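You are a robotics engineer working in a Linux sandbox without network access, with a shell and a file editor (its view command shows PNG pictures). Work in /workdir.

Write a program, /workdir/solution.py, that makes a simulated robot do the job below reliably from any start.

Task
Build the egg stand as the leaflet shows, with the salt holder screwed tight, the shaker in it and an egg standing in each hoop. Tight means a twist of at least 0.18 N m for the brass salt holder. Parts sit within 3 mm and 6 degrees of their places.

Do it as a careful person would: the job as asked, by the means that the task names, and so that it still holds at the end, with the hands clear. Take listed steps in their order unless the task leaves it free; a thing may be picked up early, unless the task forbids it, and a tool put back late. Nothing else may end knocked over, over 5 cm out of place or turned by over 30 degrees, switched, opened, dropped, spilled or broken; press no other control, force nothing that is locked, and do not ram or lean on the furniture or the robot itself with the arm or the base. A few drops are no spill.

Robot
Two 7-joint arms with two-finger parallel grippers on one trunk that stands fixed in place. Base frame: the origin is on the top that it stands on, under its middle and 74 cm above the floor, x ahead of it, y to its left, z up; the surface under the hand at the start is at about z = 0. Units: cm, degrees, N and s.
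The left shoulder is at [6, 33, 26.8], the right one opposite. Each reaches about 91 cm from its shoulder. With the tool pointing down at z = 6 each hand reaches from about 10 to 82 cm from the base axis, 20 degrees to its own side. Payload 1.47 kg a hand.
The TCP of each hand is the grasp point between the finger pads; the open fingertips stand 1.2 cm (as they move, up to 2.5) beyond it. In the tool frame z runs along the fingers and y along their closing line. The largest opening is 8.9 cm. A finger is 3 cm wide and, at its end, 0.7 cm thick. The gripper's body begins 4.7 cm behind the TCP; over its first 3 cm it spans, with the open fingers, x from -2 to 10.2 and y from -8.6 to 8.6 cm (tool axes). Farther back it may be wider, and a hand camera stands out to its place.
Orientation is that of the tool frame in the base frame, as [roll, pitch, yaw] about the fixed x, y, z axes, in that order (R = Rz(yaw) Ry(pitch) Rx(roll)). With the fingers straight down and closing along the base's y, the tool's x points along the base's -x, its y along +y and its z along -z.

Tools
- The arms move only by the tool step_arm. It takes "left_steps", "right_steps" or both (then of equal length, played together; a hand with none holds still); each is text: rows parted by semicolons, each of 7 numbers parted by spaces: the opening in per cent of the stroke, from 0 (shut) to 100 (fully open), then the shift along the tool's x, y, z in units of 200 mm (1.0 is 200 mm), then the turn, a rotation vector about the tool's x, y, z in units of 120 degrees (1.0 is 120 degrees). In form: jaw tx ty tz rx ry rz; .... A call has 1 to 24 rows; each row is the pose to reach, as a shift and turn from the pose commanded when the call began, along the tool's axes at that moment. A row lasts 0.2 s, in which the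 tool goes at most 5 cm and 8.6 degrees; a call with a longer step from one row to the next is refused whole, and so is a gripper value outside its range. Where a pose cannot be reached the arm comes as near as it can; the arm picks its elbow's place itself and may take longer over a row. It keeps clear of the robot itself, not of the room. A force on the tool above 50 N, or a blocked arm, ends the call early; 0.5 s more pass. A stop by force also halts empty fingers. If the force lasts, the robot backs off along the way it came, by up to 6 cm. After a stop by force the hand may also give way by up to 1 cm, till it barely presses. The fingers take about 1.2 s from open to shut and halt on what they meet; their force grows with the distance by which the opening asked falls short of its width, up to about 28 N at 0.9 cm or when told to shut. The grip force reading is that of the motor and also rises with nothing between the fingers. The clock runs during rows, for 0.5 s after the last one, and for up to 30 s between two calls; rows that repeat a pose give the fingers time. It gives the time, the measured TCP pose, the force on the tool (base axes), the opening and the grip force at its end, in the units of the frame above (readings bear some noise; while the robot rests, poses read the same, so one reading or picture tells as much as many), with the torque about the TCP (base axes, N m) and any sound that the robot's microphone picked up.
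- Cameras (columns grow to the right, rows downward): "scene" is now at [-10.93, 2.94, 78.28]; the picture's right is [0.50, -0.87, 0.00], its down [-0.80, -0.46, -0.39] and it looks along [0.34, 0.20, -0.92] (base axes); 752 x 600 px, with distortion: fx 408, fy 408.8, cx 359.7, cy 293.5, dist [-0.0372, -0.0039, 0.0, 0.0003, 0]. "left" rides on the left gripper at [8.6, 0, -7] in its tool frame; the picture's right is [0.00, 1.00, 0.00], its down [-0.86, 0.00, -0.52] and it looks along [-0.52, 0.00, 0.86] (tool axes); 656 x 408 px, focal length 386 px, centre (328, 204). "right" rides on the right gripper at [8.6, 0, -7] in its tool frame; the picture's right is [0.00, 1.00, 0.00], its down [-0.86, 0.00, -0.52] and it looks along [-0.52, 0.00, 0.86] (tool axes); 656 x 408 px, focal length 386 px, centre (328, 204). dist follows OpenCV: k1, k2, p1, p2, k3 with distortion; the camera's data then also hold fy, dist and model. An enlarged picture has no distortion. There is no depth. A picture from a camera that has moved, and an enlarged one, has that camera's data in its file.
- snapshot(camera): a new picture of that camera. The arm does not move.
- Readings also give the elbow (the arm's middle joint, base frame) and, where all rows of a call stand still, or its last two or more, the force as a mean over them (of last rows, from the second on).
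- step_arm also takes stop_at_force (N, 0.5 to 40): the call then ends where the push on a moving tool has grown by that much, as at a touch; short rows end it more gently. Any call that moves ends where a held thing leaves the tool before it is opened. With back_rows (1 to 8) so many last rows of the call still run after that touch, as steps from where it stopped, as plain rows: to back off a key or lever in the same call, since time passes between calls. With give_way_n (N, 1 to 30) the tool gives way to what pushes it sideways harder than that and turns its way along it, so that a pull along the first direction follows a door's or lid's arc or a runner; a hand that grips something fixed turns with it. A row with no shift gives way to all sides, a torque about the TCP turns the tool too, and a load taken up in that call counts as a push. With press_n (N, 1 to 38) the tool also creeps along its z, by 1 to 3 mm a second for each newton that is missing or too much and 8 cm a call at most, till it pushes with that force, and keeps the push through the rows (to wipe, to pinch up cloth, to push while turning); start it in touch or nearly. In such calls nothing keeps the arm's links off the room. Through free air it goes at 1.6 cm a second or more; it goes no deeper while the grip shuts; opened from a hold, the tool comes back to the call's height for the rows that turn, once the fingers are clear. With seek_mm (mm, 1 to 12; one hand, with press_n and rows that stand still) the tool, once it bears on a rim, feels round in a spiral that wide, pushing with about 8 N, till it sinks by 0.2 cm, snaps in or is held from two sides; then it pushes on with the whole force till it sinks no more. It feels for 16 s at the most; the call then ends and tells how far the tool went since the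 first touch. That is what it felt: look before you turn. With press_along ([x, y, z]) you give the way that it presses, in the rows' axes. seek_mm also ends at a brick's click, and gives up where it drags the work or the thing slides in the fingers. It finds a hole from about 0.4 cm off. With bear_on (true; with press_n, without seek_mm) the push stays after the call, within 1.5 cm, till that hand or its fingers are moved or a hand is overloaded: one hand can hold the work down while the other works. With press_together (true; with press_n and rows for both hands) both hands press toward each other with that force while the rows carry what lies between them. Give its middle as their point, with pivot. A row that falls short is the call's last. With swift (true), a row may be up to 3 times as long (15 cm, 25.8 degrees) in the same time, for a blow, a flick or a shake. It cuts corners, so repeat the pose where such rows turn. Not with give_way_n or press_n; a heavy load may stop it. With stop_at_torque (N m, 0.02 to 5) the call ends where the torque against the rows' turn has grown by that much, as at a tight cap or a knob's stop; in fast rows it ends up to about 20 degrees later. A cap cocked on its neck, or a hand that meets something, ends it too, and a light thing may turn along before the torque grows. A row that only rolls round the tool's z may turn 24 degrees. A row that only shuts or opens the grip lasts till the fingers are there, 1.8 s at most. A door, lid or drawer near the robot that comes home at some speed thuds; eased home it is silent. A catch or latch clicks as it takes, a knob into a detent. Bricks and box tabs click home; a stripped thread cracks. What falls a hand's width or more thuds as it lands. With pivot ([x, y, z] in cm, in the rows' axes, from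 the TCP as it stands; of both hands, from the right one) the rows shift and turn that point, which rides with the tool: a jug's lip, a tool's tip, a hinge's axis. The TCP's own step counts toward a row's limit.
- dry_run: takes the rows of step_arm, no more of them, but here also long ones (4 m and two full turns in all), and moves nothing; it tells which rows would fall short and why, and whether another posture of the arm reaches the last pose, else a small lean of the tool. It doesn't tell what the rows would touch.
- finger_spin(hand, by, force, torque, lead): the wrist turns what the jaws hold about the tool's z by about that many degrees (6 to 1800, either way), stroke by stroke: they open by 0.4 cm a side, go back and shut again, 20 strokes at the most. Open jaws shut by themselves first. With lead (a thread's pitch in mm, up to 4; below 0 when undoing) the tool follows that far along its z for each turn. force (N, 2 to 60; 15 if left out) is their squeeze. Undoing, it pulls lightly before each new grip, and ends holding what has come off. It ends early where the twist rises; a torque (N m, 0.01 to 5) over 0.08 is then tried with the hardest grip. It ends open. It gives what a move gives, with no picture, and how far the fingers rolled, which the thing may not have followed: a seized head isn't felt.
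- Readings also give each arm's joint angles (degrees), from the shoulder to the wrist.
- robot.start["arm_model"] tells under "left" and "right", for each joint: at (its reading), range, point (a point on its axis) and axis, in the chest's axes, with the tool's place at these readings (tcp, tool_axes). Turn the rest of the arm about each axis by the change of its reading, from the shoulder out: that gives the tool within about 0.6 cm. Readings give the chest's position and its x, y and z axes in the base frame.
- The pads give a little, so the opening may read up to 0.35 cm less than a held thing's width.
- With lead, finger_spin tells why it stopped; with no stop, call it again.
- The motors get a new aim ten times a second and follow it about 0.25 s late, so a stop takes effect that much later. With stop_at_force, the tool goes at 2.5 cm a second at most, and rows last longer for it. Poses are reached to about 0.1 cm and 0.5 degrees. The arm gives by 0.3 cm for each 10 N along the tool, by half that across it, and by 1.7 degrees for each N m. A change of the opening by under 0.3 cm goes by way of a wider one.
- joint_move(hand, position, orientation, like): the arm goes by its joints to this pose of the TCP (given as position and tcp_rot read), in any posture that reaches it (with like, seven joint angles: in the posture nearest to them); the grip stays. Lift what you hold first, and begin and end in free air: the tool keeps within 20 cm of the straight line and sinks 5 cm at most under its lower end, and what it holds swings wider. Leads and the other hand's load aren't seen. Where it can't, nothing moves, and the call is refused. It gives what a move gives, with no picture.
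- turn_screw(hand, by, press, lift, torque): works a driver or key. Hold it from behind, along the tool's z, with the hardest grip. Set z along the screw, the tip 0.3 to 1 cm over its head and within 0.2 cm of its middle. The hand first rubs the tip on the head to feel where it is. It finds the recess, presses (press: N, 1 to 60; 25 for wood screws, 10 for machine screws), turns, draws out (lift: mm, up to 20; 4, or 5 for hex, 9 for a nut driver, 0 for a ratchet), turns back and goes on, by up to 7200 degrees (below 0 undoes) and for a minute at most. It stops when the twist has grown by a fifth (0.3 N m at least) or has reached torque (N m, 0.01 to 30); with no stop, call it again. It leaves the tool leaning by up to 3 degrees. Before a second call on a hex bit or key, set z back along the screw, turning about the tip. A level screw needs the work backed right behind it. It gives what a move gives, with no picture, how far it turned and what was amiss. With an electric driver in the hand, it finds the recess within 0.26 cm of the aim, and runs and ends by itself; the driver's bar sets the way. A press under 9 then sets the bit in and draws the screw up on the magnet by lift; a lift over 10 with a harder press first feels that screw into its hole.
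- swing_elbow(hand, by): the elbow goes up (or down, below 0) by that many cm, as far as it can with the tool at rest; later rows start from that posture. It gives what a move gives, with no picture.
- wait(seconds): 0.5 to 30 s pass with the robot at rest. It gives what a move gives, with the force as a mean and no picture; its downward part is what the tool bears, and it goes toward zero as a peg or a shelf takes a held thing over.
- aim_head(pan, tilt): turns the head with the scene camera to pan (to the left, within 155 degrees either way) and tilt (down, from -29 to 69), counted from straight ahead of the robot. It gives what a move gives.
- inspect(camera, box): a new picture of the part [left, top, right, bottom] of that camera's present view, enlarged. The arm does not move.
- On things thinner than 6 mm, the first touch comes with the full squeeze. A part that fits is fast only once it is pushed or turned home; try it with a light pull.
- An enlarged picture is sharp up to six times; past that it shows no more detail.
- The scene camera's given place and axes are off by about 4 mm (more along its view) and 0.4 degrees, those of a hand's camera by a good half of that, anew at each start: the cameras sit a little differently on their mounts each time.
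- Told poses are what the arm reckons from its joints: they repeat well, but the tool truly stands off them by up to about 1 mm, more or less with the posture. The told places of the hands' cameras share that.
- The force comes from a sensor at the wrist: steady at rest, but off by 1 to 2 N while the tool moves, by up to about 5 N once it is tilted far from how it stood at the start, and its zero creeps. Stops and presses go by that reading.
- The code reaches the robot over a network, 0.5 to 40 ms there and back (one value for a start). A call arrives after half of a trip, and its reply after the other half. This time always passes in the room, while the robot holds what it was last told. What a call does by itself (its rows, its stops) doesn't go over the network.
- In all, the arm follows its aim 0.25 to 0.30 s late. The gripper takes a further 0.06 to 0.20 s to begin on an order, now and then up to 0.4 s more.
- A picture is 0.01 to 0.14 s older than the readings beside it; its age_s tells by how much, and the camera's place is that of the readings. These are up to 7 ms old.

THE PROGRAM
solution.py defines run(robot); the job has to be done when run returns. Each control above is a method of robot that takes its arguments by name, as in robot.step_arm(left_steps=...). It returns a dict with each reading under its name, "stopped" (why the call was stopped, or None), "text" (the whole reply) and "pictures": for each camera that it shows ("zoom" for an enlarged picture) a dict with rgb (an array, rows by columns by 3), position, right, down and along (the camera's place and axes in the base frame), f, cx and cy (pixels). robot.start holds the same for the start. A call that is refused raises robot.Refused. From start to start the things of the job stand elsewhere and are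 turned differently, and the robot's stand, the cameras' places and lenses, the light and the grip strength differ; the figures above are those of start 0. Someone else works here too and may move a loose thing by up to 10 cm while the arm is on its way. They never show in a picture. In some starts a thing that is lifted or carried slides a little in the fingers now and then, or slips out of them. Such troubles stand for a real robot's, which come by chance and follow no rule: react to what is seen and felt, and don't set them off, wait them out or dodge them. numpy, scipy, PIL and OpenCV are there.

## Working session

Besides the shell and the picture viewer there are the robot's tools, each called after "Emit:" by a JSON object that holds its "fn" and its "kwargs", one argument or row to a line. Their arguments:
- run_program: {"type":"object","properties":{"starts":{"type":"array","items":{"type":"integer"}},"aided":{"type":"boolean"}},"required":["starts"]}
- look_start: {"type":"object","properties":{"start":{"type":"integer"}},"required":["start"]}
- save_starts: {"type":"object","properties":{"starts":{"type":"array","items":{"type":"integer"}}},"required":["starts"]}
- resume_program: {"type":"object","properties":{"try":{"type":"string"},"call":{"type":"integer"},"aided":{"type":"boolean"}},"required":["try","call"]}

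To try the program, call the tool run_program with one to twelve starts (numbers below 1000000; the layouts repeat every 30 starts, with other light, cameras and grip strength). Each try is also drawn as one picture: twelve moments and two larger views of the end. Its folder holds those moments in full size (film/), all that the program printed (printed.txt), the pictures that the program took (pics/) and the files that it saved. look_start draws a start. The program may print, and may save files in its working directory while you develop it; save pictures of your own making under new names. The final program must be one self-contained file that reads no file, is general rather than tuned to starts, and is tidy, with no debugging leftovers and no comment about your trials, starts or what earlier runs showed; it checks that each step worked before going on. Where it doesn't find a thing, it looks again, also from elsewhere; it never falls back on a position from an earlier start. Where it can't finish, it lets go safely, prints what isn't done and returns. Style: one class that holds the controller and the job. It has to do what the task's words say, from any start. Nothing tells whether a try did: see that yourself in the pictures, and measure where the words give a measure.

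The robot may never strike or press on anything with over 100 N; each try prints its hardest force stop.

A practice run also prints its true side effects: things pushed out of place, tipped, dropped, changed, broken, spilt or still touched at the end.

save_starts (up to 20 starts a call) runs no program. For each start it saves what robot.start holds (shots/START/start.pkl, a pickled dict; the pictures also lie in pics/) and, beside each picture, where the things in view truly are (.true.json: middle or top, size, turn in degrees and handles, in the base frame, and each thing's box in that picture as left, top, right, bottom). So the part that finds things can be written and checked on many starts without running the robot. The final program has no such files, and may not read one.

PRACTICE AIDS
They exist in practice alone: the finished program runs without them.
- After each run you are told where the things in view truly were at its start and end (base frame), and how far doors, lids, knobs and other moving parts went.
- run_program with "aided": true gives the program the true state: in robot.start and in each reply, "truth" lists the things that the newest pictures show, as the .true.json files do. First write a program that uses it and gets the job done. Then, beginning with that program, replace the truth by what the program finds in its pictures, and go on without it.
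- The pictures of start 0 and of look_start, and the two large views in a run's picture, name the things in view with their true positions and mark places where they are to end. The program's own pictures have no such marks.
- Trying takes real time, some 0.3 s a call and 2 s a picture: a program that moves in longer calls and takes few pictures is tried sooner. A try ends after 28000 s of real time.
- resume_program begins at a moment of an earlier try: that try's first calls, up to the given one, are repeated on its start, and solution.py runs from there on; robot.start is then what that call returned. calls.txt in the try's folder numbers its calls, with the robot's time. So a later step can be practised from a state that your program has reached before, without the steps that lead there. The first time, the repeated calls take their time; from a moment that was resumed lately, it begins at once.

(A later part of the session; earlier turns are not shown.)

```bash
cd /workdir && cat src/g_job.py src/h_work.py
```

```text
# ---------------------------------------------------------------- the job

SEATS = {"brass stem": 2.0, "carrier": 5.4, "black stem": 7.2, "holder": 11.8, "shaker": 13.4, "egg": 5.0}
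TALL = 27.0
SURVEY_HEIGHT = 47.0
SURVEY = {"left": [(42, 48, -90), (12, 60, -90), (42, 18, -90), (18, 14, -60)],
          "right": [(18, -12, 60), (42, -6, 90), (40, -36, 90)]}
SWIVELS = np.array([0.0, 35.0, -35.0, 70.0, -70.0])


class EggStandBuilder:
    """Drives the two arms and builds the stand."""

    def __init__(self, robot):
        self.robot = robot
        self.now = dict(robot.start)
        chest = np.array(self.now["chest position"], float)
        self.arms = [Record(name=hand, chain=arm_chain(self.now["arm_model"][hand], chest), mount=np.zeros(6),
                            wood=None, opening=FULL_OPENING, aim=None, held=None, parked=False) for hand in HANDS]
        self.leaflet = None
        self.stand = None
        self.fitted = []
        self.loose = []
        self.to_tall = np.zeros(MAP.shape[:2])
        self.shunned = []

    # ------------------------------------------------------------ moving

    def call(self, control, **arguments):
        """Uses one control of the robot; gives why it stopped early, or None."""
        reply = getattr(self.robot, control)(**arguments)
        self.now.update(reply)
        return reply["stopped"]

    def reading(self, arm, name):
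        return np.array(self.now[f"{arm.name}_{name}"], float)

    def pose(self, arm):
        axes = Rotation.from_euler("xyz", self.reading(arm, "tcp_rot"), degrees=True).as_matrix()
        return self.reading(arm, "position"), axes

    def other(self, arm):
        return self.arms[arm is self.arms[0]]

    def aim(self, arm):
        """The pose last commanded, or the measured one where the arm did not get there."""
        tcp, tool = self.pose(arm)
        if arm.aim is None or np.linalg.norm(arm.aim[0] - tcp) > 0.5 or np.trace(arm.aim[1].T @ tool) < 2.998:
            arm.aim = (tcp, tool)
        return arm.aim

    def rows(self, arm, places, tool, step):
        """Rows for straight moves through places, turning to tool on the first leg; and the pose of each."""
        start, axes = self.aim(arm)
        twist = np.zeros(3) if tool is None else Rotation.from_matrix(axes.T @ tool).as_rotvec(degrees=True)
        rows = [np.zeros(6)]
        for place in np.atleast_2d(places):
            leg = np.concatenate([axes.T @ (place - start), twist]) - rows[-1]
            count = max(1, math.ceil(max(np.linalg.norm(leg[:3]) / step, np.linalg.norm(leg[3:]) / 5)))
            rows += list(rows[-1] + np.linspace(0, leg, count + 1)[1:])
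        jaw = 100 * arm.opening / FULL_OPENING
        texts = [" ".join(f"{v:.6f}" for v in (jaw, *row[:3] / 20, *row[3:] / 120)) for row in rows[1:]]
        return texts, [(start + axes @ row[:3], axes @ turn(row[3:])) for row in rows[1:]]

    def glide(self, arm, places, tool=None, step=2.0, **limits):
        """Moves in straight lines through places; gives why it stopped early, or None."""
        for place in np.atleast_2d(places):
            while True:
                rows, poses = self.rows(arm, place, tool, step)
                stopped = self.call("step_arm", **{f"{arm.name}_steps": "; ".join(rows[:24])}, **limits)
                arm.aim = None if stopped else poses[:24][-1]
                if stopped or np.linalg.norm(self.pose(arm)[0] - arm.aim[0]) > 1.0:
                    return stopped or "fell short"
                if len(rows) <= 24:
                    break
        return None

    def set_jaws(self, arm, opening):
        arm.opening = min(opening, FULL_OPENING)
        row = f"{100 * arm.opening / FULL_OPENING:.5f} 0 0 0 0 0 0"
        self.call("step_arm", **{f"{arm.name}_steps": "; ".join([row] * 3)})

    def can_glide(self, arm, places, tool):
        rows = "; ".join(self.rows(arm, places, tool, 4.0)[0])
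        return "fall short" not in self.robot.dry_run(**{f"{arm.name}_steps": rows})["text"]

    # ------------------------------------------------------------ keeping clear

    def things(self):
        if self.stand is None:
            return list(self.loose)
        return self.loose + [self.stand] + [from_frame(t, self.stand.origin, self.stand.axes) for t in self.fitted]

    def room_gap(self, arm, balls, ignore=None):
        """Least distance from the balls of each pose to all that stands about, the other arm included."""
        columns = robot_columns() + [c for thing in self.things() if thing is not ignore for c in thing_columns(thing)]
        gap = column_gap(balls, columns)
        if self.leaflet is not None:
            gap = np.minimum(gap, leaflet_gap(balls, self.leaflet) - 1.0)
        tall = np.hypot(self.to_tall[map_cell(balls)], (balls[..., 2] - TALL).clip(0)) - balls[..., 3]
        above_clutter = np.where(balls[..., 3] > 0.9, balls[..., 2] - balls[..., 3] - 2.0, 99.0)
        other = self.other(arm)
        tcp, tool, joints, _ = forward(other.chain, self.reading(other, "joint angles"))
        other_arm = np.concatenate([link_balls(joints), placed(hand_balls(FULL_OPENING)[-8:], tcp, tool)], 1)
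        return np.min([gap, tall.min(1), above_clutter.min(1), gap_between(balls, other_arm) - 2.0], 0)

    def arm_gap(self, arm, postures):
        """Least distance from the links to the room, and from the hand to its own upper arm."""
        tcp, tool, joints, _ = forward(arm.chain, postures)
        links = link_balls(joints)
        hand = placed(hand_balls(arm.opening)[-8:], tcp, tool)
        own = gap_between(np.concatenate([hand, links[:, -1:]], 1), links[:, :3])
        return np.minimum(self.room_gap(arm, links[:, 3:]), own)

    def rate(self, arm, paths, tools, opening, ignore=None):
        """The cost of each straight path of the tool (inf if it can't be done), and the best posture to begin it."""
        count, stops = paths.shape[:2]
        balls = placed(hand_balls(opening), paths.reshape(-1, 3), np.repeat(tools, stops, 0))
        gap = self.room_gap(arm, balls, ignore).reshape(count, stops).min(1)
        costs, postures = np.full(count, np.inf), np.zeros((count, 7))
        free = np.flatnonzero(gap > 0.0)
        if len(free) == 0:
            return costs, postures
        index, swivel = np.repeat(free, len(SWIVELS)), np.tile(SWIVELS, len(free))
        first, good = postures_for(arm.chain, paths[index, 0], tools[index], swivel)
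        last, also = inverse(arm.chain, paths[index, -1], tools[index], first, rounds=10)
        link_gap = np.minimum(self.arm_gap(arm, first), self.arm_gap(arm, last))
        room = np.minimum(joint_room(arm.chain, first), joint_room(arm.chain, last))
        stretch = np.maximum(first[:, 3], last[:, 3])
        cost = (0.5 / (gap[index].clip(0, 2.0) + 0.1) + ramp(link_gap, 5.0, 0.0) + 2 * ramp(room, 25.0, 3.0)
                + 2 * ramp(stretch, 135.0, 165.0) + np.abs(swivel) / 140
                + np.abs(first - self.reading(arm, "joint angles")).max(1) / 900)
        cost[~good | ~also | (link_gap < 0.0) | (room < 3.0) | (np.abs(last - first).max(1) > 60.0)] = np.inf
        best = cost.reshape(-1, len(SWIVELS)).argmin(1) + len(SWIVELS) * np.arange(len(free))
        costs[free], postures[free] = cost[best], first[best]
        for name, tcp, tool in self.shunned:
            near = (np.linalg.norm(paths[:, -1] - tcp, axis=1) < 4.0) & (np.einsum("nij,ij->n", tools, tool) > 2.85)
            costs += 4.0 * near * (name == arm.name)
        return costs, postures

    def way_is_clear(self, arm, way):
        """Whether the arm keeps clear while its joints go evenly through these postures."""
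        legs = [np.linspace(a, b, 2 + int(np.abs(b - a) @ [0.6, 0.6, 0.4, 0.5, 0.2, 0.2, 0.1])) for a, b in zip(way, way[1:])]
        postures = np.concatenate(legs)
        tcp, tool, _, _ = forward(arm.chain, postures)
        balls = hand_balls(float(self.reading(arm, "width")))
        if arm.held is not None:
            balls = np.concatenate([balls, thing_balls(arm.held)])
        balls = placed(balls, tcp, tool)
        gap = np.minimum(self.room_gap(arm, balls), self.arm_gap(arm, postures) + 1.0)
        gone = np.append(0.0, np.cumsum(np.linalg.norm(np.diff(balls[..., :3], axis=0), axis=-1).max(1)))
        wanted = np.minimum(np.minimum(gap[0], 1.5) + 0.05 * gone, np.minimum(gap[-1], 1.5) + 0.05 * (gone[-1] - gone))
        return bool(np.all(gap > np.minimum(wanted - 0.3, 2.0)))

    def find_way(self, arm, goal):
        """Postures that lead to goal, as low and direct as is clear; None if there is no way."""
        start = self.reading(arm, "joint angles")
        ends = []
        for posture in (start, goal):
            tcp, tool, _, _ = forward(arm.chain, posture)
            out = unit((tcp - arm.chain.points[0]) * [1, 1, 0])
            shifts = [(0, 5), (0, 11), (0, 18), (0, 27), (8, 3), (8, 12), (-8, 12), (-8, 22), (12, 27), (-16, 30)]
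            places = np.concatenate([tcp + a * out + z * UP for a, z in shifts])
            raised, reached = inverse(arm.chain, places, np.repeat(tool, len(places), 0), np.tile(posture, (len(places), 1)))
            usable = reached & (joint_room(arm.chain, raised) > 2.0)
            ends.append([(0.0, [])] + [(math.hypot(*shift), [q]) for shift, q, ok in zip(shifts, raised, usable)
                                       if ok and self.way_is_clear(arm, [posture, q])])
        ways = sorted(((a + b, up + down) for a, up in ends[0] for b, down in ends[1]), key=lambda way: way[0])
        for folded in (False, True):
            for _, vias in ways:
                way = [start] + vias + [goal]
                if folded and len(vias) == 2:
                    way[2:2] = [np.array([via[0], 0, 0, 110, 0, 70, via[6]]) for via in vias]
                if self.way_is_clear(arm, way):
                    return way
        return None

    def travel(self, arm, goal, tcp, tool):
        """Goes by the joints to a pose, in the posture goal; tells whether it got there."""
        way = self.find_way(arm, goal)
        if way is None:
            return False
        arm.parked = False
        postures = np.concatenate([np.linspace(a, b, 2 + int(np.abs(b - a)[:6].max() / 60))[1:] for a, b in zip(way, way[1:])])
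        places, frames, _, _ = forward(arm.chain, postures)
        places[-1], frames[-1] = tcp, tool
        for place, frame, posture in zip(places, frames, postures):
            try:
                if self.call("joint_move", hand=arm.name, position=place.tolist(), like=posture.tolist(),
                             orientation=Rotation.from_matrix(frame).as_euler("xyz", degrees=True).tolist()):
                    return False
            except self.robot.Refused:
                return False
            arm.aim = (place, frame)
        return True

    def go_to_any(self, arm, tcps, tools, extra=0.0):
        """Goes to the easiest of some poses; gives its index, or None if none is reached."""
        costs, postures = self.rate(arm, tcps[:, None], tools, arm.opening)
        costs += extra
        for best in np.argsort(costs)[:4]:
            if np.isfinite(costs[best]) and self.travel(arm, postures[best], tcps[best], tools[best]):
                return best
        return None

    def park(self, arm):
        """Takes an arm out of the way, high up at its own side."""
        if not arm.parked:
            side = SIDE[arm.name]
            places = np.array([[21.0, side * 75, 40.0], [26.0, side * 70, 44.0]])
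            if self.go_to_any(arm, places, tool_axes(side * np.array([-20.0, -40.0])), np.array([0, 2])) is None:
                raise RuntimeError(f"the {arm.name} arm finds no way out")
            arm.parked = True

    # ------------------------------------------------------------ looking

    def picture(self, arm, around=None, radius=0.0):
        """A new picture of a hand's camera, enlarged to radius around some places if they are given."""
        tcp, tool = self.pose(arm)
        if around is None:
            picture = self.robot.snapshot(camera=arm.name)["pictures"][arm.name]
        else:
            camera = Record(eye=tcp + tool @ CAMERA_PLACE, axes=tool @ CAMERA_AXES, f=CAMERA_FOCAL, centre=CAMERA_SIZE / 2)
            pixels = project(camera, np.atleast_2d(around))
            margin = radius * CAMERA_FOCAL / np.linalg.norm(np.atleast_2d(around) - camera.eye, axis=1)[:, None]
            low, high = (pixels - margin).min(0), (pixels + margin).max(0)
            size = CAMERA_SIZE * np.clip(np.max((high - low) / CAMERA_SIZE), 0.25, 1.0)
            corner = np.clip((low + high - size) / 2, 0, CAMERA_SIZE - size)
            box = [int(round(v)) for v in (*corner, *corner + size)]
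            picture = self.robot.inspect(camera=arm.name, box=box)["pictures"]["zoom"]
        view = make_view(picture, tcp, tool, float(self.reading(arm, "width")), arm.mount)
        view.arm = arm
        if arm.wood is not None:
            paint(view, arm.wood)
        return view

    def overview(self):
        """Pictures of the whole table from above."""
        views = []
        for arm in sorted(self.arms, key=lambda a: a.parked):
            self.park(self.other(arm))
            taken = []
            for x, y, yaw in SURVEY[arm.name]:
                tools = tool_axes(yaw + np.array([0.0, 15.0, -15.0]), 31.0)
                if self.go_to_any(arm, [x, y, SURVEY_HEIGHT] - tools @ CAMERA_PLACE, tools, np.array([0, 3, 3])) is not None:
                    taken.append(self.picture(arm))
            if arm.wood is None and taken:
                arm.wood = table_colour(taken)
                for view in taken:
                    paint(view, arm.wood)
            views += taken
        return views

    def calibrate(self, arm):
        """Finds how a hand's camera sits on its mount, from pictures of the foot all round."""
        self.park(self.other(arm))
        yaws, views, seen_from = np.arange(0.0, 360.0, 15.0), [], []
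        places = np.tile(self.stand.origin + 19.0 * UP, (len(yaws), 1))
        for _ in range(3):
            apart = np.min([np.abs(wrap(yaws - yaw)) for yaw in seen_from] + [np.full(len(yaws), 120.0)], 0)
            best = self.go_to_any(arm, places, tool_axes(yaws), (120.0 - apart) / 10)
            if best is not None:
                seen_from.append(yaws[best])
                views.append(self.picture(arm))
        if len(views) < 2:
            raise RuntimeError(f"the {arm.name} hand cannot look at the foot")
        bodies = PARTS["foot"].bodies
        for reach in (1.5, 0.4):
            self.stand.origin, _, support = fit_shape(views, bodies, self.stand.origin, self.stand.axes,
                                                      [1, 1, 0.02, 0, 0, 0], reach, mount=arm.mount)
        return support

    def mark_tall(self, views):
        """Takes whatever stands on the table away from the job's things to be tall."""
        bare, seen = bare_table(views)
        self.bare = (bare > 0.5) & seen
        near = np.any([flat_distance(MAP, thing.origin) < PARTS[thing.kind].radius + 14.0 for thing in self.things()], 0)
        near |= flat_distance(MAP[..., None, :], np.vstack([SHOULDERS, np.zeros(3)])).min(-1) < 13.0
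        back, side, _ = np.moveaxis((MAP - self.leaflet.origin) @ self.leaflet.axes, -1, 0)
        near |= (back > -3.0) & (np.abs(side) < LEAFLET_WIDTH / 2 + 12.0)
        tall = ndimage.binary_opening(~self.bare & ~near & (MAP[..., 0] > -6.0), iterations=8)
        self.to_tall = ndimage.distance_transform_edt(~tall) * MAP_CELL

    # ------------------------------------------------------------ picking and placing

    def rate_placing(self, arm, held, seat, hover):
        """Ways to lower a held thing upright from the height hover to a seat: costs, postures, paths and tool frames."""
        tools = upright_frames(held, bearing(self.stand.axes[:, 0]))
        paths = (seat - tools @ held.origin)[:, None] + np.linspace(hover - seat[2], 0.0, 6)[:, None] * UP
        target = [*seat[:2], ROD_TOP - 1.0 if hover > ROD_TOP + 2 else seat[2]]
        paths = np.concatenate([(paths[:, 0] + aimed_shift(paths[:, 0], tools, np.array(target)))[:, None], paths], 1)
        costs, postures = self.rate(arm, paths, tools, GRIPS[held.kind].width + 0.7)
        return costs, postures, paths, tools

    def plan(self, thing, seat, hover, coaxial=False):
        """The best way to take a thing so that it can be put on a seat, or None."""
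        tools = grip_frames(thing)
        if coaxial:
            tools = tools[angle_between(-tools[:, :, 2], thing.axes[:, 2]) < 4.0]
        if len(tools) == 0:
            return None
        paths = approach_paths(grip_places(thing, tools), tools)
        opening, options = GRIPS[thing.kind].width + 1.6, []
        for arm in self.arms:
            costs, postures = self.rate(arm, paths, tools, opening, ignore=thing)
            costs += angle_between(-tools[:, :, 2], UP) / 30 + ramp(tools[:, 2, 0], 0.0, -0.5) / 2 + 0.4 * arm.parked
            options += [Record(arm=arm, cost=costs[i], posture=postures[i], path=paths[i], tool=tools[i], opening=opening)
                        for i in np.flatnonzero(np.isfinite(costs))]
        best, placing = None, {}
        for option in sorted(options, key=lambda o: o.cost):
            if best is not None and option.cost + 0.3 > best.cost:
                break
            held = in_frame(thing, option.path[-1], option.tool)
            key = (option.arm.name, *np.round(8 * held.axes[:, 2]))
            if key not in placing:
                placing[key] = self.rate_placing(option.arm, held, seat, hover)[0].min() + angle_between(held.axes[:, 2], -UP) / 90
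            option.cost += placing[key]
            if np.isfinite(option.cost) and (best is None or option.cost < best.cost):
                best = option
        return best

    def survey(self):
        """Looks over the table and notes what is where."""
        views = self.overview()
        if self.stand is None:
            self.stand = find_things(views, ["foot"], None)[0]
            self.leaflet = find_leaflet(views, self.stand.origin)
            self.loose = find_things(views, ["egg"], self.leaflet)
            self.mark_tall(views)
            for arm in sorted(self.arms, key=lambda a: a.parked):
                self.calibrate(arm)
            for view in views:
                set_mount(view, view.arm.mount)
        self.loose = find_things(views, list(SEATS), self.leaflet)
        self.mark_tall(views)

    def stand_bodies(self):
        """The foot and all that is on it, as bodies in the foot's frame."""
        return PARTS["foot"].bodies + [Record(**{**vars(body), "at": body.at + thing.origin})
                                       for thing in self.fitted for body in PARTS[thing.kind].bodies]

    def sight(self, views, thing):
        """A thing as the views show it, near where it was thought to be."""
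        middle, view = middle_of(thing), views[0]
        shift, _ = best_shift(view, PARTS[thing.kind].bodies, thing.origin, thing.axes, 1.2)
        moved = on_level(view, project(view, middle) + shift, middle[2]) - middle
        seen = settle(views, Record(kind=thing.kind, origin=thing.origin + moved, axes=thing.axes), 0.3)
        seen.score = seen.support * likeness(views, seen)
        return seen

    def pick(self, plan, thing):
        """Takes a thing as planned; tells whether the hand now holds it."""
        arm, grip = plan.arm, GRIPS[thing.kind]
        self.park(self.other(arm))
        self.set_jaws(arm, plan.opening)
        if not self.travel(arm, plan.posture, plan.path[0], plan.tool):
            self.shunned.append((arm.name, plan.path[-1], plan.tool))
            return False
        seen = self.sight([self.picture(arm)], thing)
        if seen.score < 0.4:
            return False
        tool = turn(wrap(bearing(seen.axes[:, 0]) - bearing(thing.axes[:, 0])) * UP) @ plan.tool
        vars(thing).update(vars(seen))
        path = approach_paths(grip_places(thing, tool[None]), tool[None])[0]
        if not self.can_glide(arm, path, tool):
            self.shunned.append((arm.name, plan.path[-1], plan.tool))
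            return False
        self.glide(arm, path[0], tool)
        stopped = self.glide(arm, path[-2:], tool, step=0.5, stop_at_force=5.0)
        if stopped:
            return False
        self.set_jaws(arm, grip.width - grip.squeeze)
        arm.held = in_frame(thing, *self.pose(arm))
        arm.held.origin[1] -= (arm.held.origin + grip.at * arm.held.axes[:, 2])[1]
        self.loose = [other for other in self.loose if other is not thing]
        self.glide(arm, path[[-2, 0]], tool)
        return True

    def check_grip(self, arm, view):
        held = from_frame(arm.held, view.tcp, view.tool)
        spin = 3.0 if held.kind == "carrier" else 0.0
        held.origin, held.axes, support = fit_shape([view], PARTS[held.kind].bodies, held.origin, held.axes,
                                                    [0.2, 0.05, 0.1, 0.7, 2.0, spin], 0.25, view.tool, GRIPS[held.kind].at)
        arm.held = in_frame(held, view.tcp, view.tool)
        return support

    def check_stand(self, view):
        spin = 3.0 if any(thing.kind == "carrier" for thing in self.fitted) else 0.0
        if view.arm.held is not None:
            view = past(view, thing_balls(from_frame(view.arm.held, view.tcp, view.tool)))
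        origin, axes, support = fit_shape([view], self.stand_bodies(), self.stand.origin * [1, 1, 0], self.stand.axes,
                                          [0.3, 0.3, 0.08, 0, 0, spin], 0.35)
        self.stand.origin, self.stand.axes = origin, axes
        return support

    def lower(self, arm, seat, height, step, force):
        """Lowers the held thing, upright over a seat, till its underside is at height; tells whether it touched."""
        tool = self.aim(arm)[1]
        tool = shortest_turn(tool @ arm.held.axes[:, 2], UP) @ tool
        return self.glide(arm, [*seat[:2], height] - tool @ arm.held.origin, tool, step, stop_at_force=force) is not None

    def put(self, arm, spots, hover):
        """Puts the held thing on the stand, at the easiest of some spots."""
        kind = arm.held.kind
        options = [self.rate_placing(arm, arm.held, self.stand.origin + self.stand.axes @ spot, hover) for spot in spots]
        which = np.argmin([option[0].min() for option in options])
        costs, postures, paths, tools = options[which]
        best, spot = np.argmin(costs), spots[which]
        if not np.isfinite(costs[best]) or not self.travel(arm, postures[best], paths[best, 0], tools[best]):
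            raise RuntimeError("no way to the seat")
        view = self.picture(arm)
        self.check_grip(arm, view)
        self.check_stand(view)
        seat = self.stand.origin + self.stand.axes @ spot
        self.lower(arm, seat, hover, 1.0, 6.0)
        if kind in ("brass stem", "carrier", "black stem", "holder"):
            self.lower(arm, seat, ROD_TOP + 0.4, 0.5, 5.0)
            touched = self.lower(arm, seat, ROD_TOP - 0.8, 0.1, 6.0 if kind != 'holder' else 3.0)
            if touched and kind != "holder":
                raise RuntimeError("blocked on the rod")
        if kind == "holder":
            self.screw(arm)
        else:
            self.lower(arm, seat, seat[2] + 0.5, 0.5, 8.0)
            self.lower(arm, seat, seat[2] - 0.4, 0.06, 2.0)
        thing = from_frame(arm.held, *self.pose(arm))
        if kind == "carrier":
            self.stand.axes = turn(bearing(thing.axes[:, 0]) * UP)
        self.set_jaws(arm, GRIPS[kind].width + 0.7)
        arm.held = None
        self.fitted.append(Record(kind=kind, origin=spot, axes=np.eye(3)))
        self.glide(arm, [self.pose(arm)[0] + (hover - seat[2]) * UP, paths[best, 0] + 2 * UP])
        self.check_stand(self.picture(arm))

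    def screw(self, arm):
        for _ in range(4):
            self.call("finger_spin", hand=arm.name, by=1200, lead=1.25, torque=0.3, force=15)
            self.check_stand(self.picture(arm))
        arm.aim = None

    def install(self, kind, spots):
        hover = {"egg": 12.0, "shaker": 18.0}.get(kind, ROD_TOP + 3.0)
        for _ in range(4):
            for thing in [t for t in self.loose if t.kind == kind]:
                plan = self.plan(thing, self.stand.origin + self.stand.axes @ spots[0], hover, kind == "holder")
                if plan is not None:
                    break
            else:
                raise RuntimeError(f"no way to take the {kind}")
            if self.pick(plan, thing):
                self.put(plan.arm, spots, hover)
                return
        raise RuntimeError(f"could not take the {kind}")

    def build(self):
        for arm in self.arms:
            self.glide(arm, self.pose(arm)[0] * [1, 1, 0] + 40.0 * UP, step=4.0)
        self.survey()
        for kind in ("brass stem", "carrier", "black stem", "holder", "shaker"):
            self.install(kind, [SEATS[kind] * UP])
        for _ in range(6):
            spots = [spot for spot in HOOP_PLACES + SEATS["egg"] * UP
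                     if all(flat_distance(spot, thing.origin) > 1.0 for thing in self.fitted)]
            self.install("egg", spots)
        for arm in self.arms:
            self.park(arm)


def run(robot):
    EggStandBuilder(robot).build()
```

```bash
cd /workdir && cat dev/log.py dev/lib.py dev/t6.py dev/plan_test.py
```

```text
# ======== development wrapper
import pickle, time, traceback, copy
np.set_printoptions(precision=2, suppress=True, linewidth=200)
NAMES={'egg stand foot':'foot','short brass stem':'brass stem','egg carrier':'carrier','long black stem':'black stem','brass salt holder':'holder','blue salt shaker':'shaker','boiled egg':'egg'}
import builtins
LOG=[]
def print(*a): LOG.append(' '.join(str(x) for x in a))
def brief(t): return None if t is None else dict(kind=t.kind,origin=np.array(t.origin),axes=np.array(t.axes))
class Spy:
    def __init__(s,robot): s.r=robot; s.start=robot.start; s.Refused=robot.Refused; s.truth=None; s.pic=None; s.n=0; s.all={}; s.last=dict(robot.start)
    def __getattr__(s,name):
        def f(**kw):
            s.n+=1
            try: r=getattr(s.r,name)(**kw)
            except s.Refused as e: print(s.n,'REFUSED',name,e,np.round(kw.get('like',0)),np.round(kw.get('position',0)),'from',s.last.get(kw.get('hand','left')+'_joint angles'),s.last.get(kw.get('hand','left')+'_position')); raise
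            s.last.update(r)
            if name in('snapshot','inspect'):
                s.truth=r.get('truth'); s.pic=list(r['pictures'].values())[0]
                for t in s.truth or []: s.all[(t['name'],tuple(t['centre']))]=t
            elif name=='dry_run':
                if 'fall short' in r['text']: print(s.n,'DRY',r['text'][:300])
            else:
                h=kw.get('hand') or ('left' if 'left_steps' in kw else 'right')
                lim={k:v for k,v in kw.items() if k not in('hand','left_steps','right_steps','position','orientation','like')}
                if name!='joint_move' or r['stopped']:
                    print(f"   {s.n} t{r['time']:.0f} {name} {h[0]} {lim or ''} p{r[h+'_position']} F{r.get(h+'_mean force') or r[h+'_force']} M{r[h+'_moment']} w{r[h+'_width']} g{r[h+'_finger_force']} {(r['stopped'] or '')[:95]}")
                if name=='joint_move':
                    d=np.abs(np.array(r[h+'_joint angles'])-kw['like']).max()
                    if d>8 and abs(kw['like'][1])>8: print(s.n,'POSTURE',np.round(kw['like']),r[h+'_joint angles'])
                extra=[l for l in r['text'].split('\n') if not l.startswith(('left_','right_','time','chest','head','truth','['))and l.strip()]
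                if extra and (name not in('step_arm','joint_move') or any('sound' in l or 'hear' in l for l in extra)): print('      >',' | '.join(extra)[:500])
            return r
        return f
class Dev(EggStandBuilder):
    shots=[]
    def picture(s,arm,*a,**k):
        v=super().picture(arm,*a,**k)
        import sys
        s.shots.append(dict(n=s.robot.n,by=sys._getframe(1).f_code.co_name,pic=s.robot.pic,tcp=v.tcp,tool=v.tool,width=v.width,hand=arm.name,mount=arm.mount.copy(),wood=arm.wood,
            truth=s.robot.truth,held=brief(arm.held),stand=brief(s.stand),fitted=[brief(t) for t in s.fitted],loose=[brief(t) for t in s.loose],leaflet=s.leaflet and vars(s.leaflet)))
        return v
    def versus(s,thing):
        m=middle_of(thing); T=[t for t in s.robot.truth or [] if NAMES.get(t['name'])==thing.kind]
        out=f'{thing.kind} {m} tilt {tilt_of(thing):.1f}'
        if not T: return out
        t=min(T,key=lambda t:np.linalg.norm(m-t['centre'])); return out+f" err {m-t['centre']} truetilt {t['tilt']}"
    def calibrate(s,arm):
        r=super().calibrate(arm); print('calib',arm.name,arm.mount,r,s.versus(s.stand)); return r
    def sight(s,views,thing):
        r=super().sight(views,thing); print('sight',r and s.versus(r),r and f'sup {r.support:.2f} score {r.score:.2f}'); return r
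    def check_grip(s,arm,view):
        b=copy.deepcopy(arm.held); r=super().check_grip(arm,view)
        if arm.held is not None: print('grip',s.versus(from_frame(arm.held,view.tcp,view.tool)),'moved',middle_of(arm.held)-middle_of(b),f'turned {angle_between(arm.held.axes[:,2],b.axes[:,2]):.1f}',r)
        return r
    def check_stand(s,view):
        r=super().check_stand(view); print('stand',s.versus(s.stand),f'yaw {bearing(s.stand.axes[:,0]):.1f}',r,[(t['name'][:9],t['centre'],t['tilt'],t['yaw']) for t in s.robot.truth or [] if s.fitted and (NAMES.get(t['name'])=='foot' or NAMES.get(t['name'])==s.fitted[-1].kind and flat_distance(t['centre'],s.stand.origin+s.stand.axes@s.fitted[-1].origin)<2)]); return r
    def pick(s,plan,thing):
        print(f'PICK {thing.kind} {thing.origin} {plan.arm.name} cost {plan.cost:.1f} tilt {np.degrees(np.arcsin(plan.tool[2,0])):.0f} yaw {bearing(plan.tool[:,1])-90:.0f} q {np.round(plan.posture)}')
        r=super().pick(plan,thing); print(' picked',r); return r
    def find_way(s,arm,goal):
        r=super().find_way(arm,goal)
        if r is None: print('NO WAY',arm.name,s.reading(arm,'joint angles'),np.round(goal))
        return r
    def survey(s):
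        super().survey()
        if TRUE_SURVEY and s.robot.all:
            T=[]
            for t in s.robot.all.values():
                if t['name'] in NAMES and NAMES[t['name']]!='foot' and not any(u['name']==t['name'] and flat_distance(u['centre'],t['centre'])<1 for u in T): T.append(t)
            s.loose=[]
            for t in T:
                k=NAMES[t['name']]; A=turn(t['yaw']*UP)@turn([0,t['tilt'],0.]); o=np.array(t['centre'])-A[:,2]*PARTS[k].height/2
                s.loose.append(Record(kind=k,origin=o*[1,1,t['tilt']>0 or o[2]>0.2],axes=A,score=1.))
        print('survey',[(t.kind,np.round(middle_of(t)[:2]).tolist(),round(t.score,2),round(tilt_of(t))) for t in s.loose])
TRUE_SURVEY=True
def run(robot):
    d=Dev(Spy(robot))
    try: d.build()
    except Exception: print(traceback.format_exc())
    finally:
        print('end t',d.now['time'],'cpu',time.process_time()); pickle.dump(d.shots,open('shots.pkl','wb')); open('log.txt','w').write('\n'.join(LOG)+'\n')
import glob,json,sys,pickle,os
src=''.join(open(f).read() for f in sorted(glob.glob('/workdir/src/[a-e]_*.py')))
exec(compile(src,'lib_src','exec'))
np.set_printoptions(precision=3,suppress=True,linewidth=170)
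def loadpic(path):
    d=json.load(open(path[:-4]+'.json')); d={k:(np.array(v) if isinstance(v,list) else v) for k,v in d.items()}
    d['rgb']=cv2.imread(path)[...,::-1].copy(); return d
def loadview(path,width=8.89,mount=np.zeros(6)):
    p=loadpic(path); A=np.stack([p[k] for k in ('right','down','along')],1); R=Rotation.from_matrix(A@CAMERA_AXES.T).as_matrix()
    return make_view(p,p['position']-R@CAMERA_PLACE,R,width,mount)
def draw(view,items,img=None,spacing=5):
    im=(255*(view.rgb/255)**0.75).astype(np.uint8).copy() if img is None else img
    for bodies,o,A in items:
        e=visible_edges(view,bodies,o,A,spacing)
        for u,v in e.pixels: cv2.circle(im,(int(round(u*8)),int(round(v*8))),6,(0,255,0),-1,cv2.LINE_AA,3)
    return im
def sheet(ims,cols,path='/workdir/view/a.png',sc=1.0):
    ims=[cv2.resize(i,None,fx=sc,fy=sc,interpolation=cv2.INTER_AREA) for i in ims] if sc!=1 else ims
    h=max(i.shape[0] for i in ims); w=max(i.shape[1] for i in ims); n=-(-len(ims)//cols)
    W=np.zeros((n*h,cols*w,3),np.uint8)
    for k,i in enumerate(ims): W[k//cols*h:k//cols*h+i.shape[0],k%cols*w:k%cols*w+i.shape[1]]=i
    cv2.imwrite(path,W[...,::-1])
NAMES={'egg stand foot':'foot','short brass stem':'brass stem','egg carrier':'carrier','long black stem':'black stem','brass salt holder':'holder','blue salt shaker':'shaker','boiled egg':'egg'}
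def surveys(pat='runs/*/survey.pkl'):
    for f in sorted(glob.glob('/workdir/'+pat)):
        d=pickle.load(open(f,'rb')); s=int(f.split('start')[-1].split('/')[0]); T=[]
        for t in d['truth']:
            if not any(u['name']==t['name'] and flat_distance(u['centre'],t['centre'])<1 for u in T): T.append(t)
        vs=[]
        for v in d['views']:
            w=make_view(v['pic'],np.array(v['tcp']),Rotation.from_euler('xyz',v['rot'],degrees=True).as_matrix(),8.89,np.zeros(6)); w.hand=v['hand']; w.q=v['q']; vs.append(w)
        yield s,vs,T,d
def shots(run):
    out=[]
    for d in pickle.load(open(glob.glob(f'/workdir/runs/{run}*/shots.pkl')[0],'rb')):
        v=make_view(d['pic'],d['tcp'],d['tool'],d['width'],d['mount']); v.d=Record(**d)
        for k in ('held','stand'):
            if d[k]: setattr(v.d,k,Record(**d[k]))
        v.d.fitted=[Record(**t) for t in d['fitted']]; v.d.loose=[Record(**t) for t in d['loose']]
        out.append(v)
    return out
def crop(view,items,at,rad,size=420,gamma=0.7,spacing=4):
    c=project(view,np.array(at,float)); r=rad*view.f/np.linalg.norm(at-view.eye); k=size/2/r
    M=np.array([[k,0,size/2-k*c[0]],[0,k,size/2-k*c[1]]])
    im=cv2.warpAffine((255*(view.rgb/255)**gamma).astype(np.uint8),M,(size,size),flags=cv2.INTER_CUBIC)
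    for bodies,o,A in items:
        e=visible_edges(view,bodies,o,A,spacing)
        for u,v in e.pixels@M[:,:2].T+M[:,2]: cv2.circle(im,(int(round(u*8)),int(round(v*8))),7,(0,255,0),-1,cv2.LINE_AA,3)
    return im
exec(open('dev/lib.py').read())
import time
only=[int(a) for a in sys.argv[1:]]
for s,vs,T,d in surveys():
    if only and s not in only: continue
    t0=time.time()
    for h in HANDS:
        w=table_colour([v for v in vs if v.hand==h])
        for v in vs:
            if v.hand==h: paint(v,w)
    foot=find_things(vs,['foot'],None)[0]; lf=find_leaflet(vs,foot.origin); t1=time.time()
    L=[t for t in T if t['name']=='egg stand leaflet'][0]; o=np.array([*L['centre'][:2],0])-9.65*heading(L['yaw']+90.)
    th=find_things(vs,list(PARTS),lf); out=[]; bad=[]; hit=[]
    for x in th:
        m=[t for t in T if NAMES.get(t['name'])==x.kind and flat_distance(t['centre'],middle_of(x))<1.5]
        if m:
            hit.append(m[0]); e=flat_distance(m[0]['centre'],middle_of(x))
            out.append(f"{x.kind[:5]}{x.score:.2f}"+(f"(e{e:.1f})" if e>0.5 else '')+(f"(T{tilt_of(x):.0f}/{m[0]['tilt']})" if abs(tilt_of(x)-m[0]['tilt'])>10 else ''))
        else: bad.append(f"{x.kind}{x.score:.2f}@{middle_of(x)[0]:.0f},{middle_of(x)[1]:.0f}n{x.sightings}")
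    miss=[(t['name'],t['centre']) for t in T if t['name'] in NAMES and not any(t is u for u in hit)]
    print(s,'lf',np.round((lf.origin-o)[:2],1),f'{t1-t0:.0f}+{time.time()-t1:.0f}s',' '.join(out),'\n    FALSE',bad,'MISS',miss)
exec(open('dev/lib.py').read())
exec(compile(open('src/g_job.py').read(),'g_job','exec'))
import time
def thing_from(t):
    k=NAMES[t['name']]; A=turn(t['yaw']*UP)
    if t['tilt']>5: A=turn(t['yaw']*UP)@turn([0,t['tilt'],0.])
    return Record(kind=k,axes=A,origin=np.array(t['centre'])*[1,1,1 if t['tilt'] or t['centre'][2]>3.1 and k=='egg' else 0]-(A[:,2]*PARTS[k].height/2 if t['tilt'] or t['centre'][2]>3.1 and k=='egg' else 0))
def layouts():
    S={s%30:T for s,vs,T,d in surveys()}
    for s in range(30):
        T=S.get(s)
        if T is None:
            T=[]
            for f in glob.glob(f'shots/{s}/pics/*.true.json'):
                d=json.load(open(f)); d=d if isinstance(d,list) else d['things']
                for t in d:
                    if not any(u['name']==t['name'] and flat_distance(u['centre'],t['centre'])<1 for u in T): T.append(t)
        yield s,T
def setup(s,T):
    st=pickle.load(open(f'shots/{s}/start.pkl','rb')); b=EggStandBuilder(Record(start=st))
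    th=[thing_from(t) for t in T if t['name'] in NAMES]; b.stand=[t for t in th if t.kind=='foot'][0]; b.loose=[t for t in th if t.kind!='foot']
    L=[t for t in T if t['name']=='egg stand leaflet'][0]; b.leaflet=Record(origin=np.array([*L['centre'][:2],0])-9.65*heading(L['yaw']+90.),axes=turn((L['yaw']+90.)*UP))
    b.to_tall[:]=50
    for a in b.arms:
        sd=SIDE[a.name]; q,_=postures_for(a.chain,np.array([[21.,sd*75,40]]),tool_axes(np.array([-20.*sd])),0); b.now[a.name+'_joint angles']=q[0]
    return b
if __name__=='__main__':
  only=[int(a) for a in sys.argv[1:]]
  for s,T in layouts():
    if only and s not in only: continue
    b=setup(s,T); out=[]; t0=time.time(); n=0
    for k in SEATS:
        for th in [t for t in b.loose if t.kind==k]:
            at=UP*SEATS[k]+(HOOP_PLACES[n] if k=='egg' else 0); n+=k=='egg'
            seat=b.stand.origin+b.stand.axes@at
            p=b.plan(th,seat,{'egg':12.,'shaker':18.}.get(k,15.9),k=='holder')
            if p is None: out.append(f'{k[:5]}:NONE@{th.origin[0]:.0f},{th.origin[1]:.0f}')
            else:
                tl=np.degrees(np.arcsin(-p.tool[2,0]))
                out.append(f'{k[:3]}{p.arm.name[0].upper()}{p.cost:.1f}'+(f't{tl:.0f}' if abs(tl)>1 else ''))
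            b.loose=[t for t in b.loose if t is not th]; b.fitted.append(Record(kind=k,origin=at,axes=np.eye(3)))
    print(s,f'{time.time()-t0:.0f}s',' '.join(out),flush=True)
```

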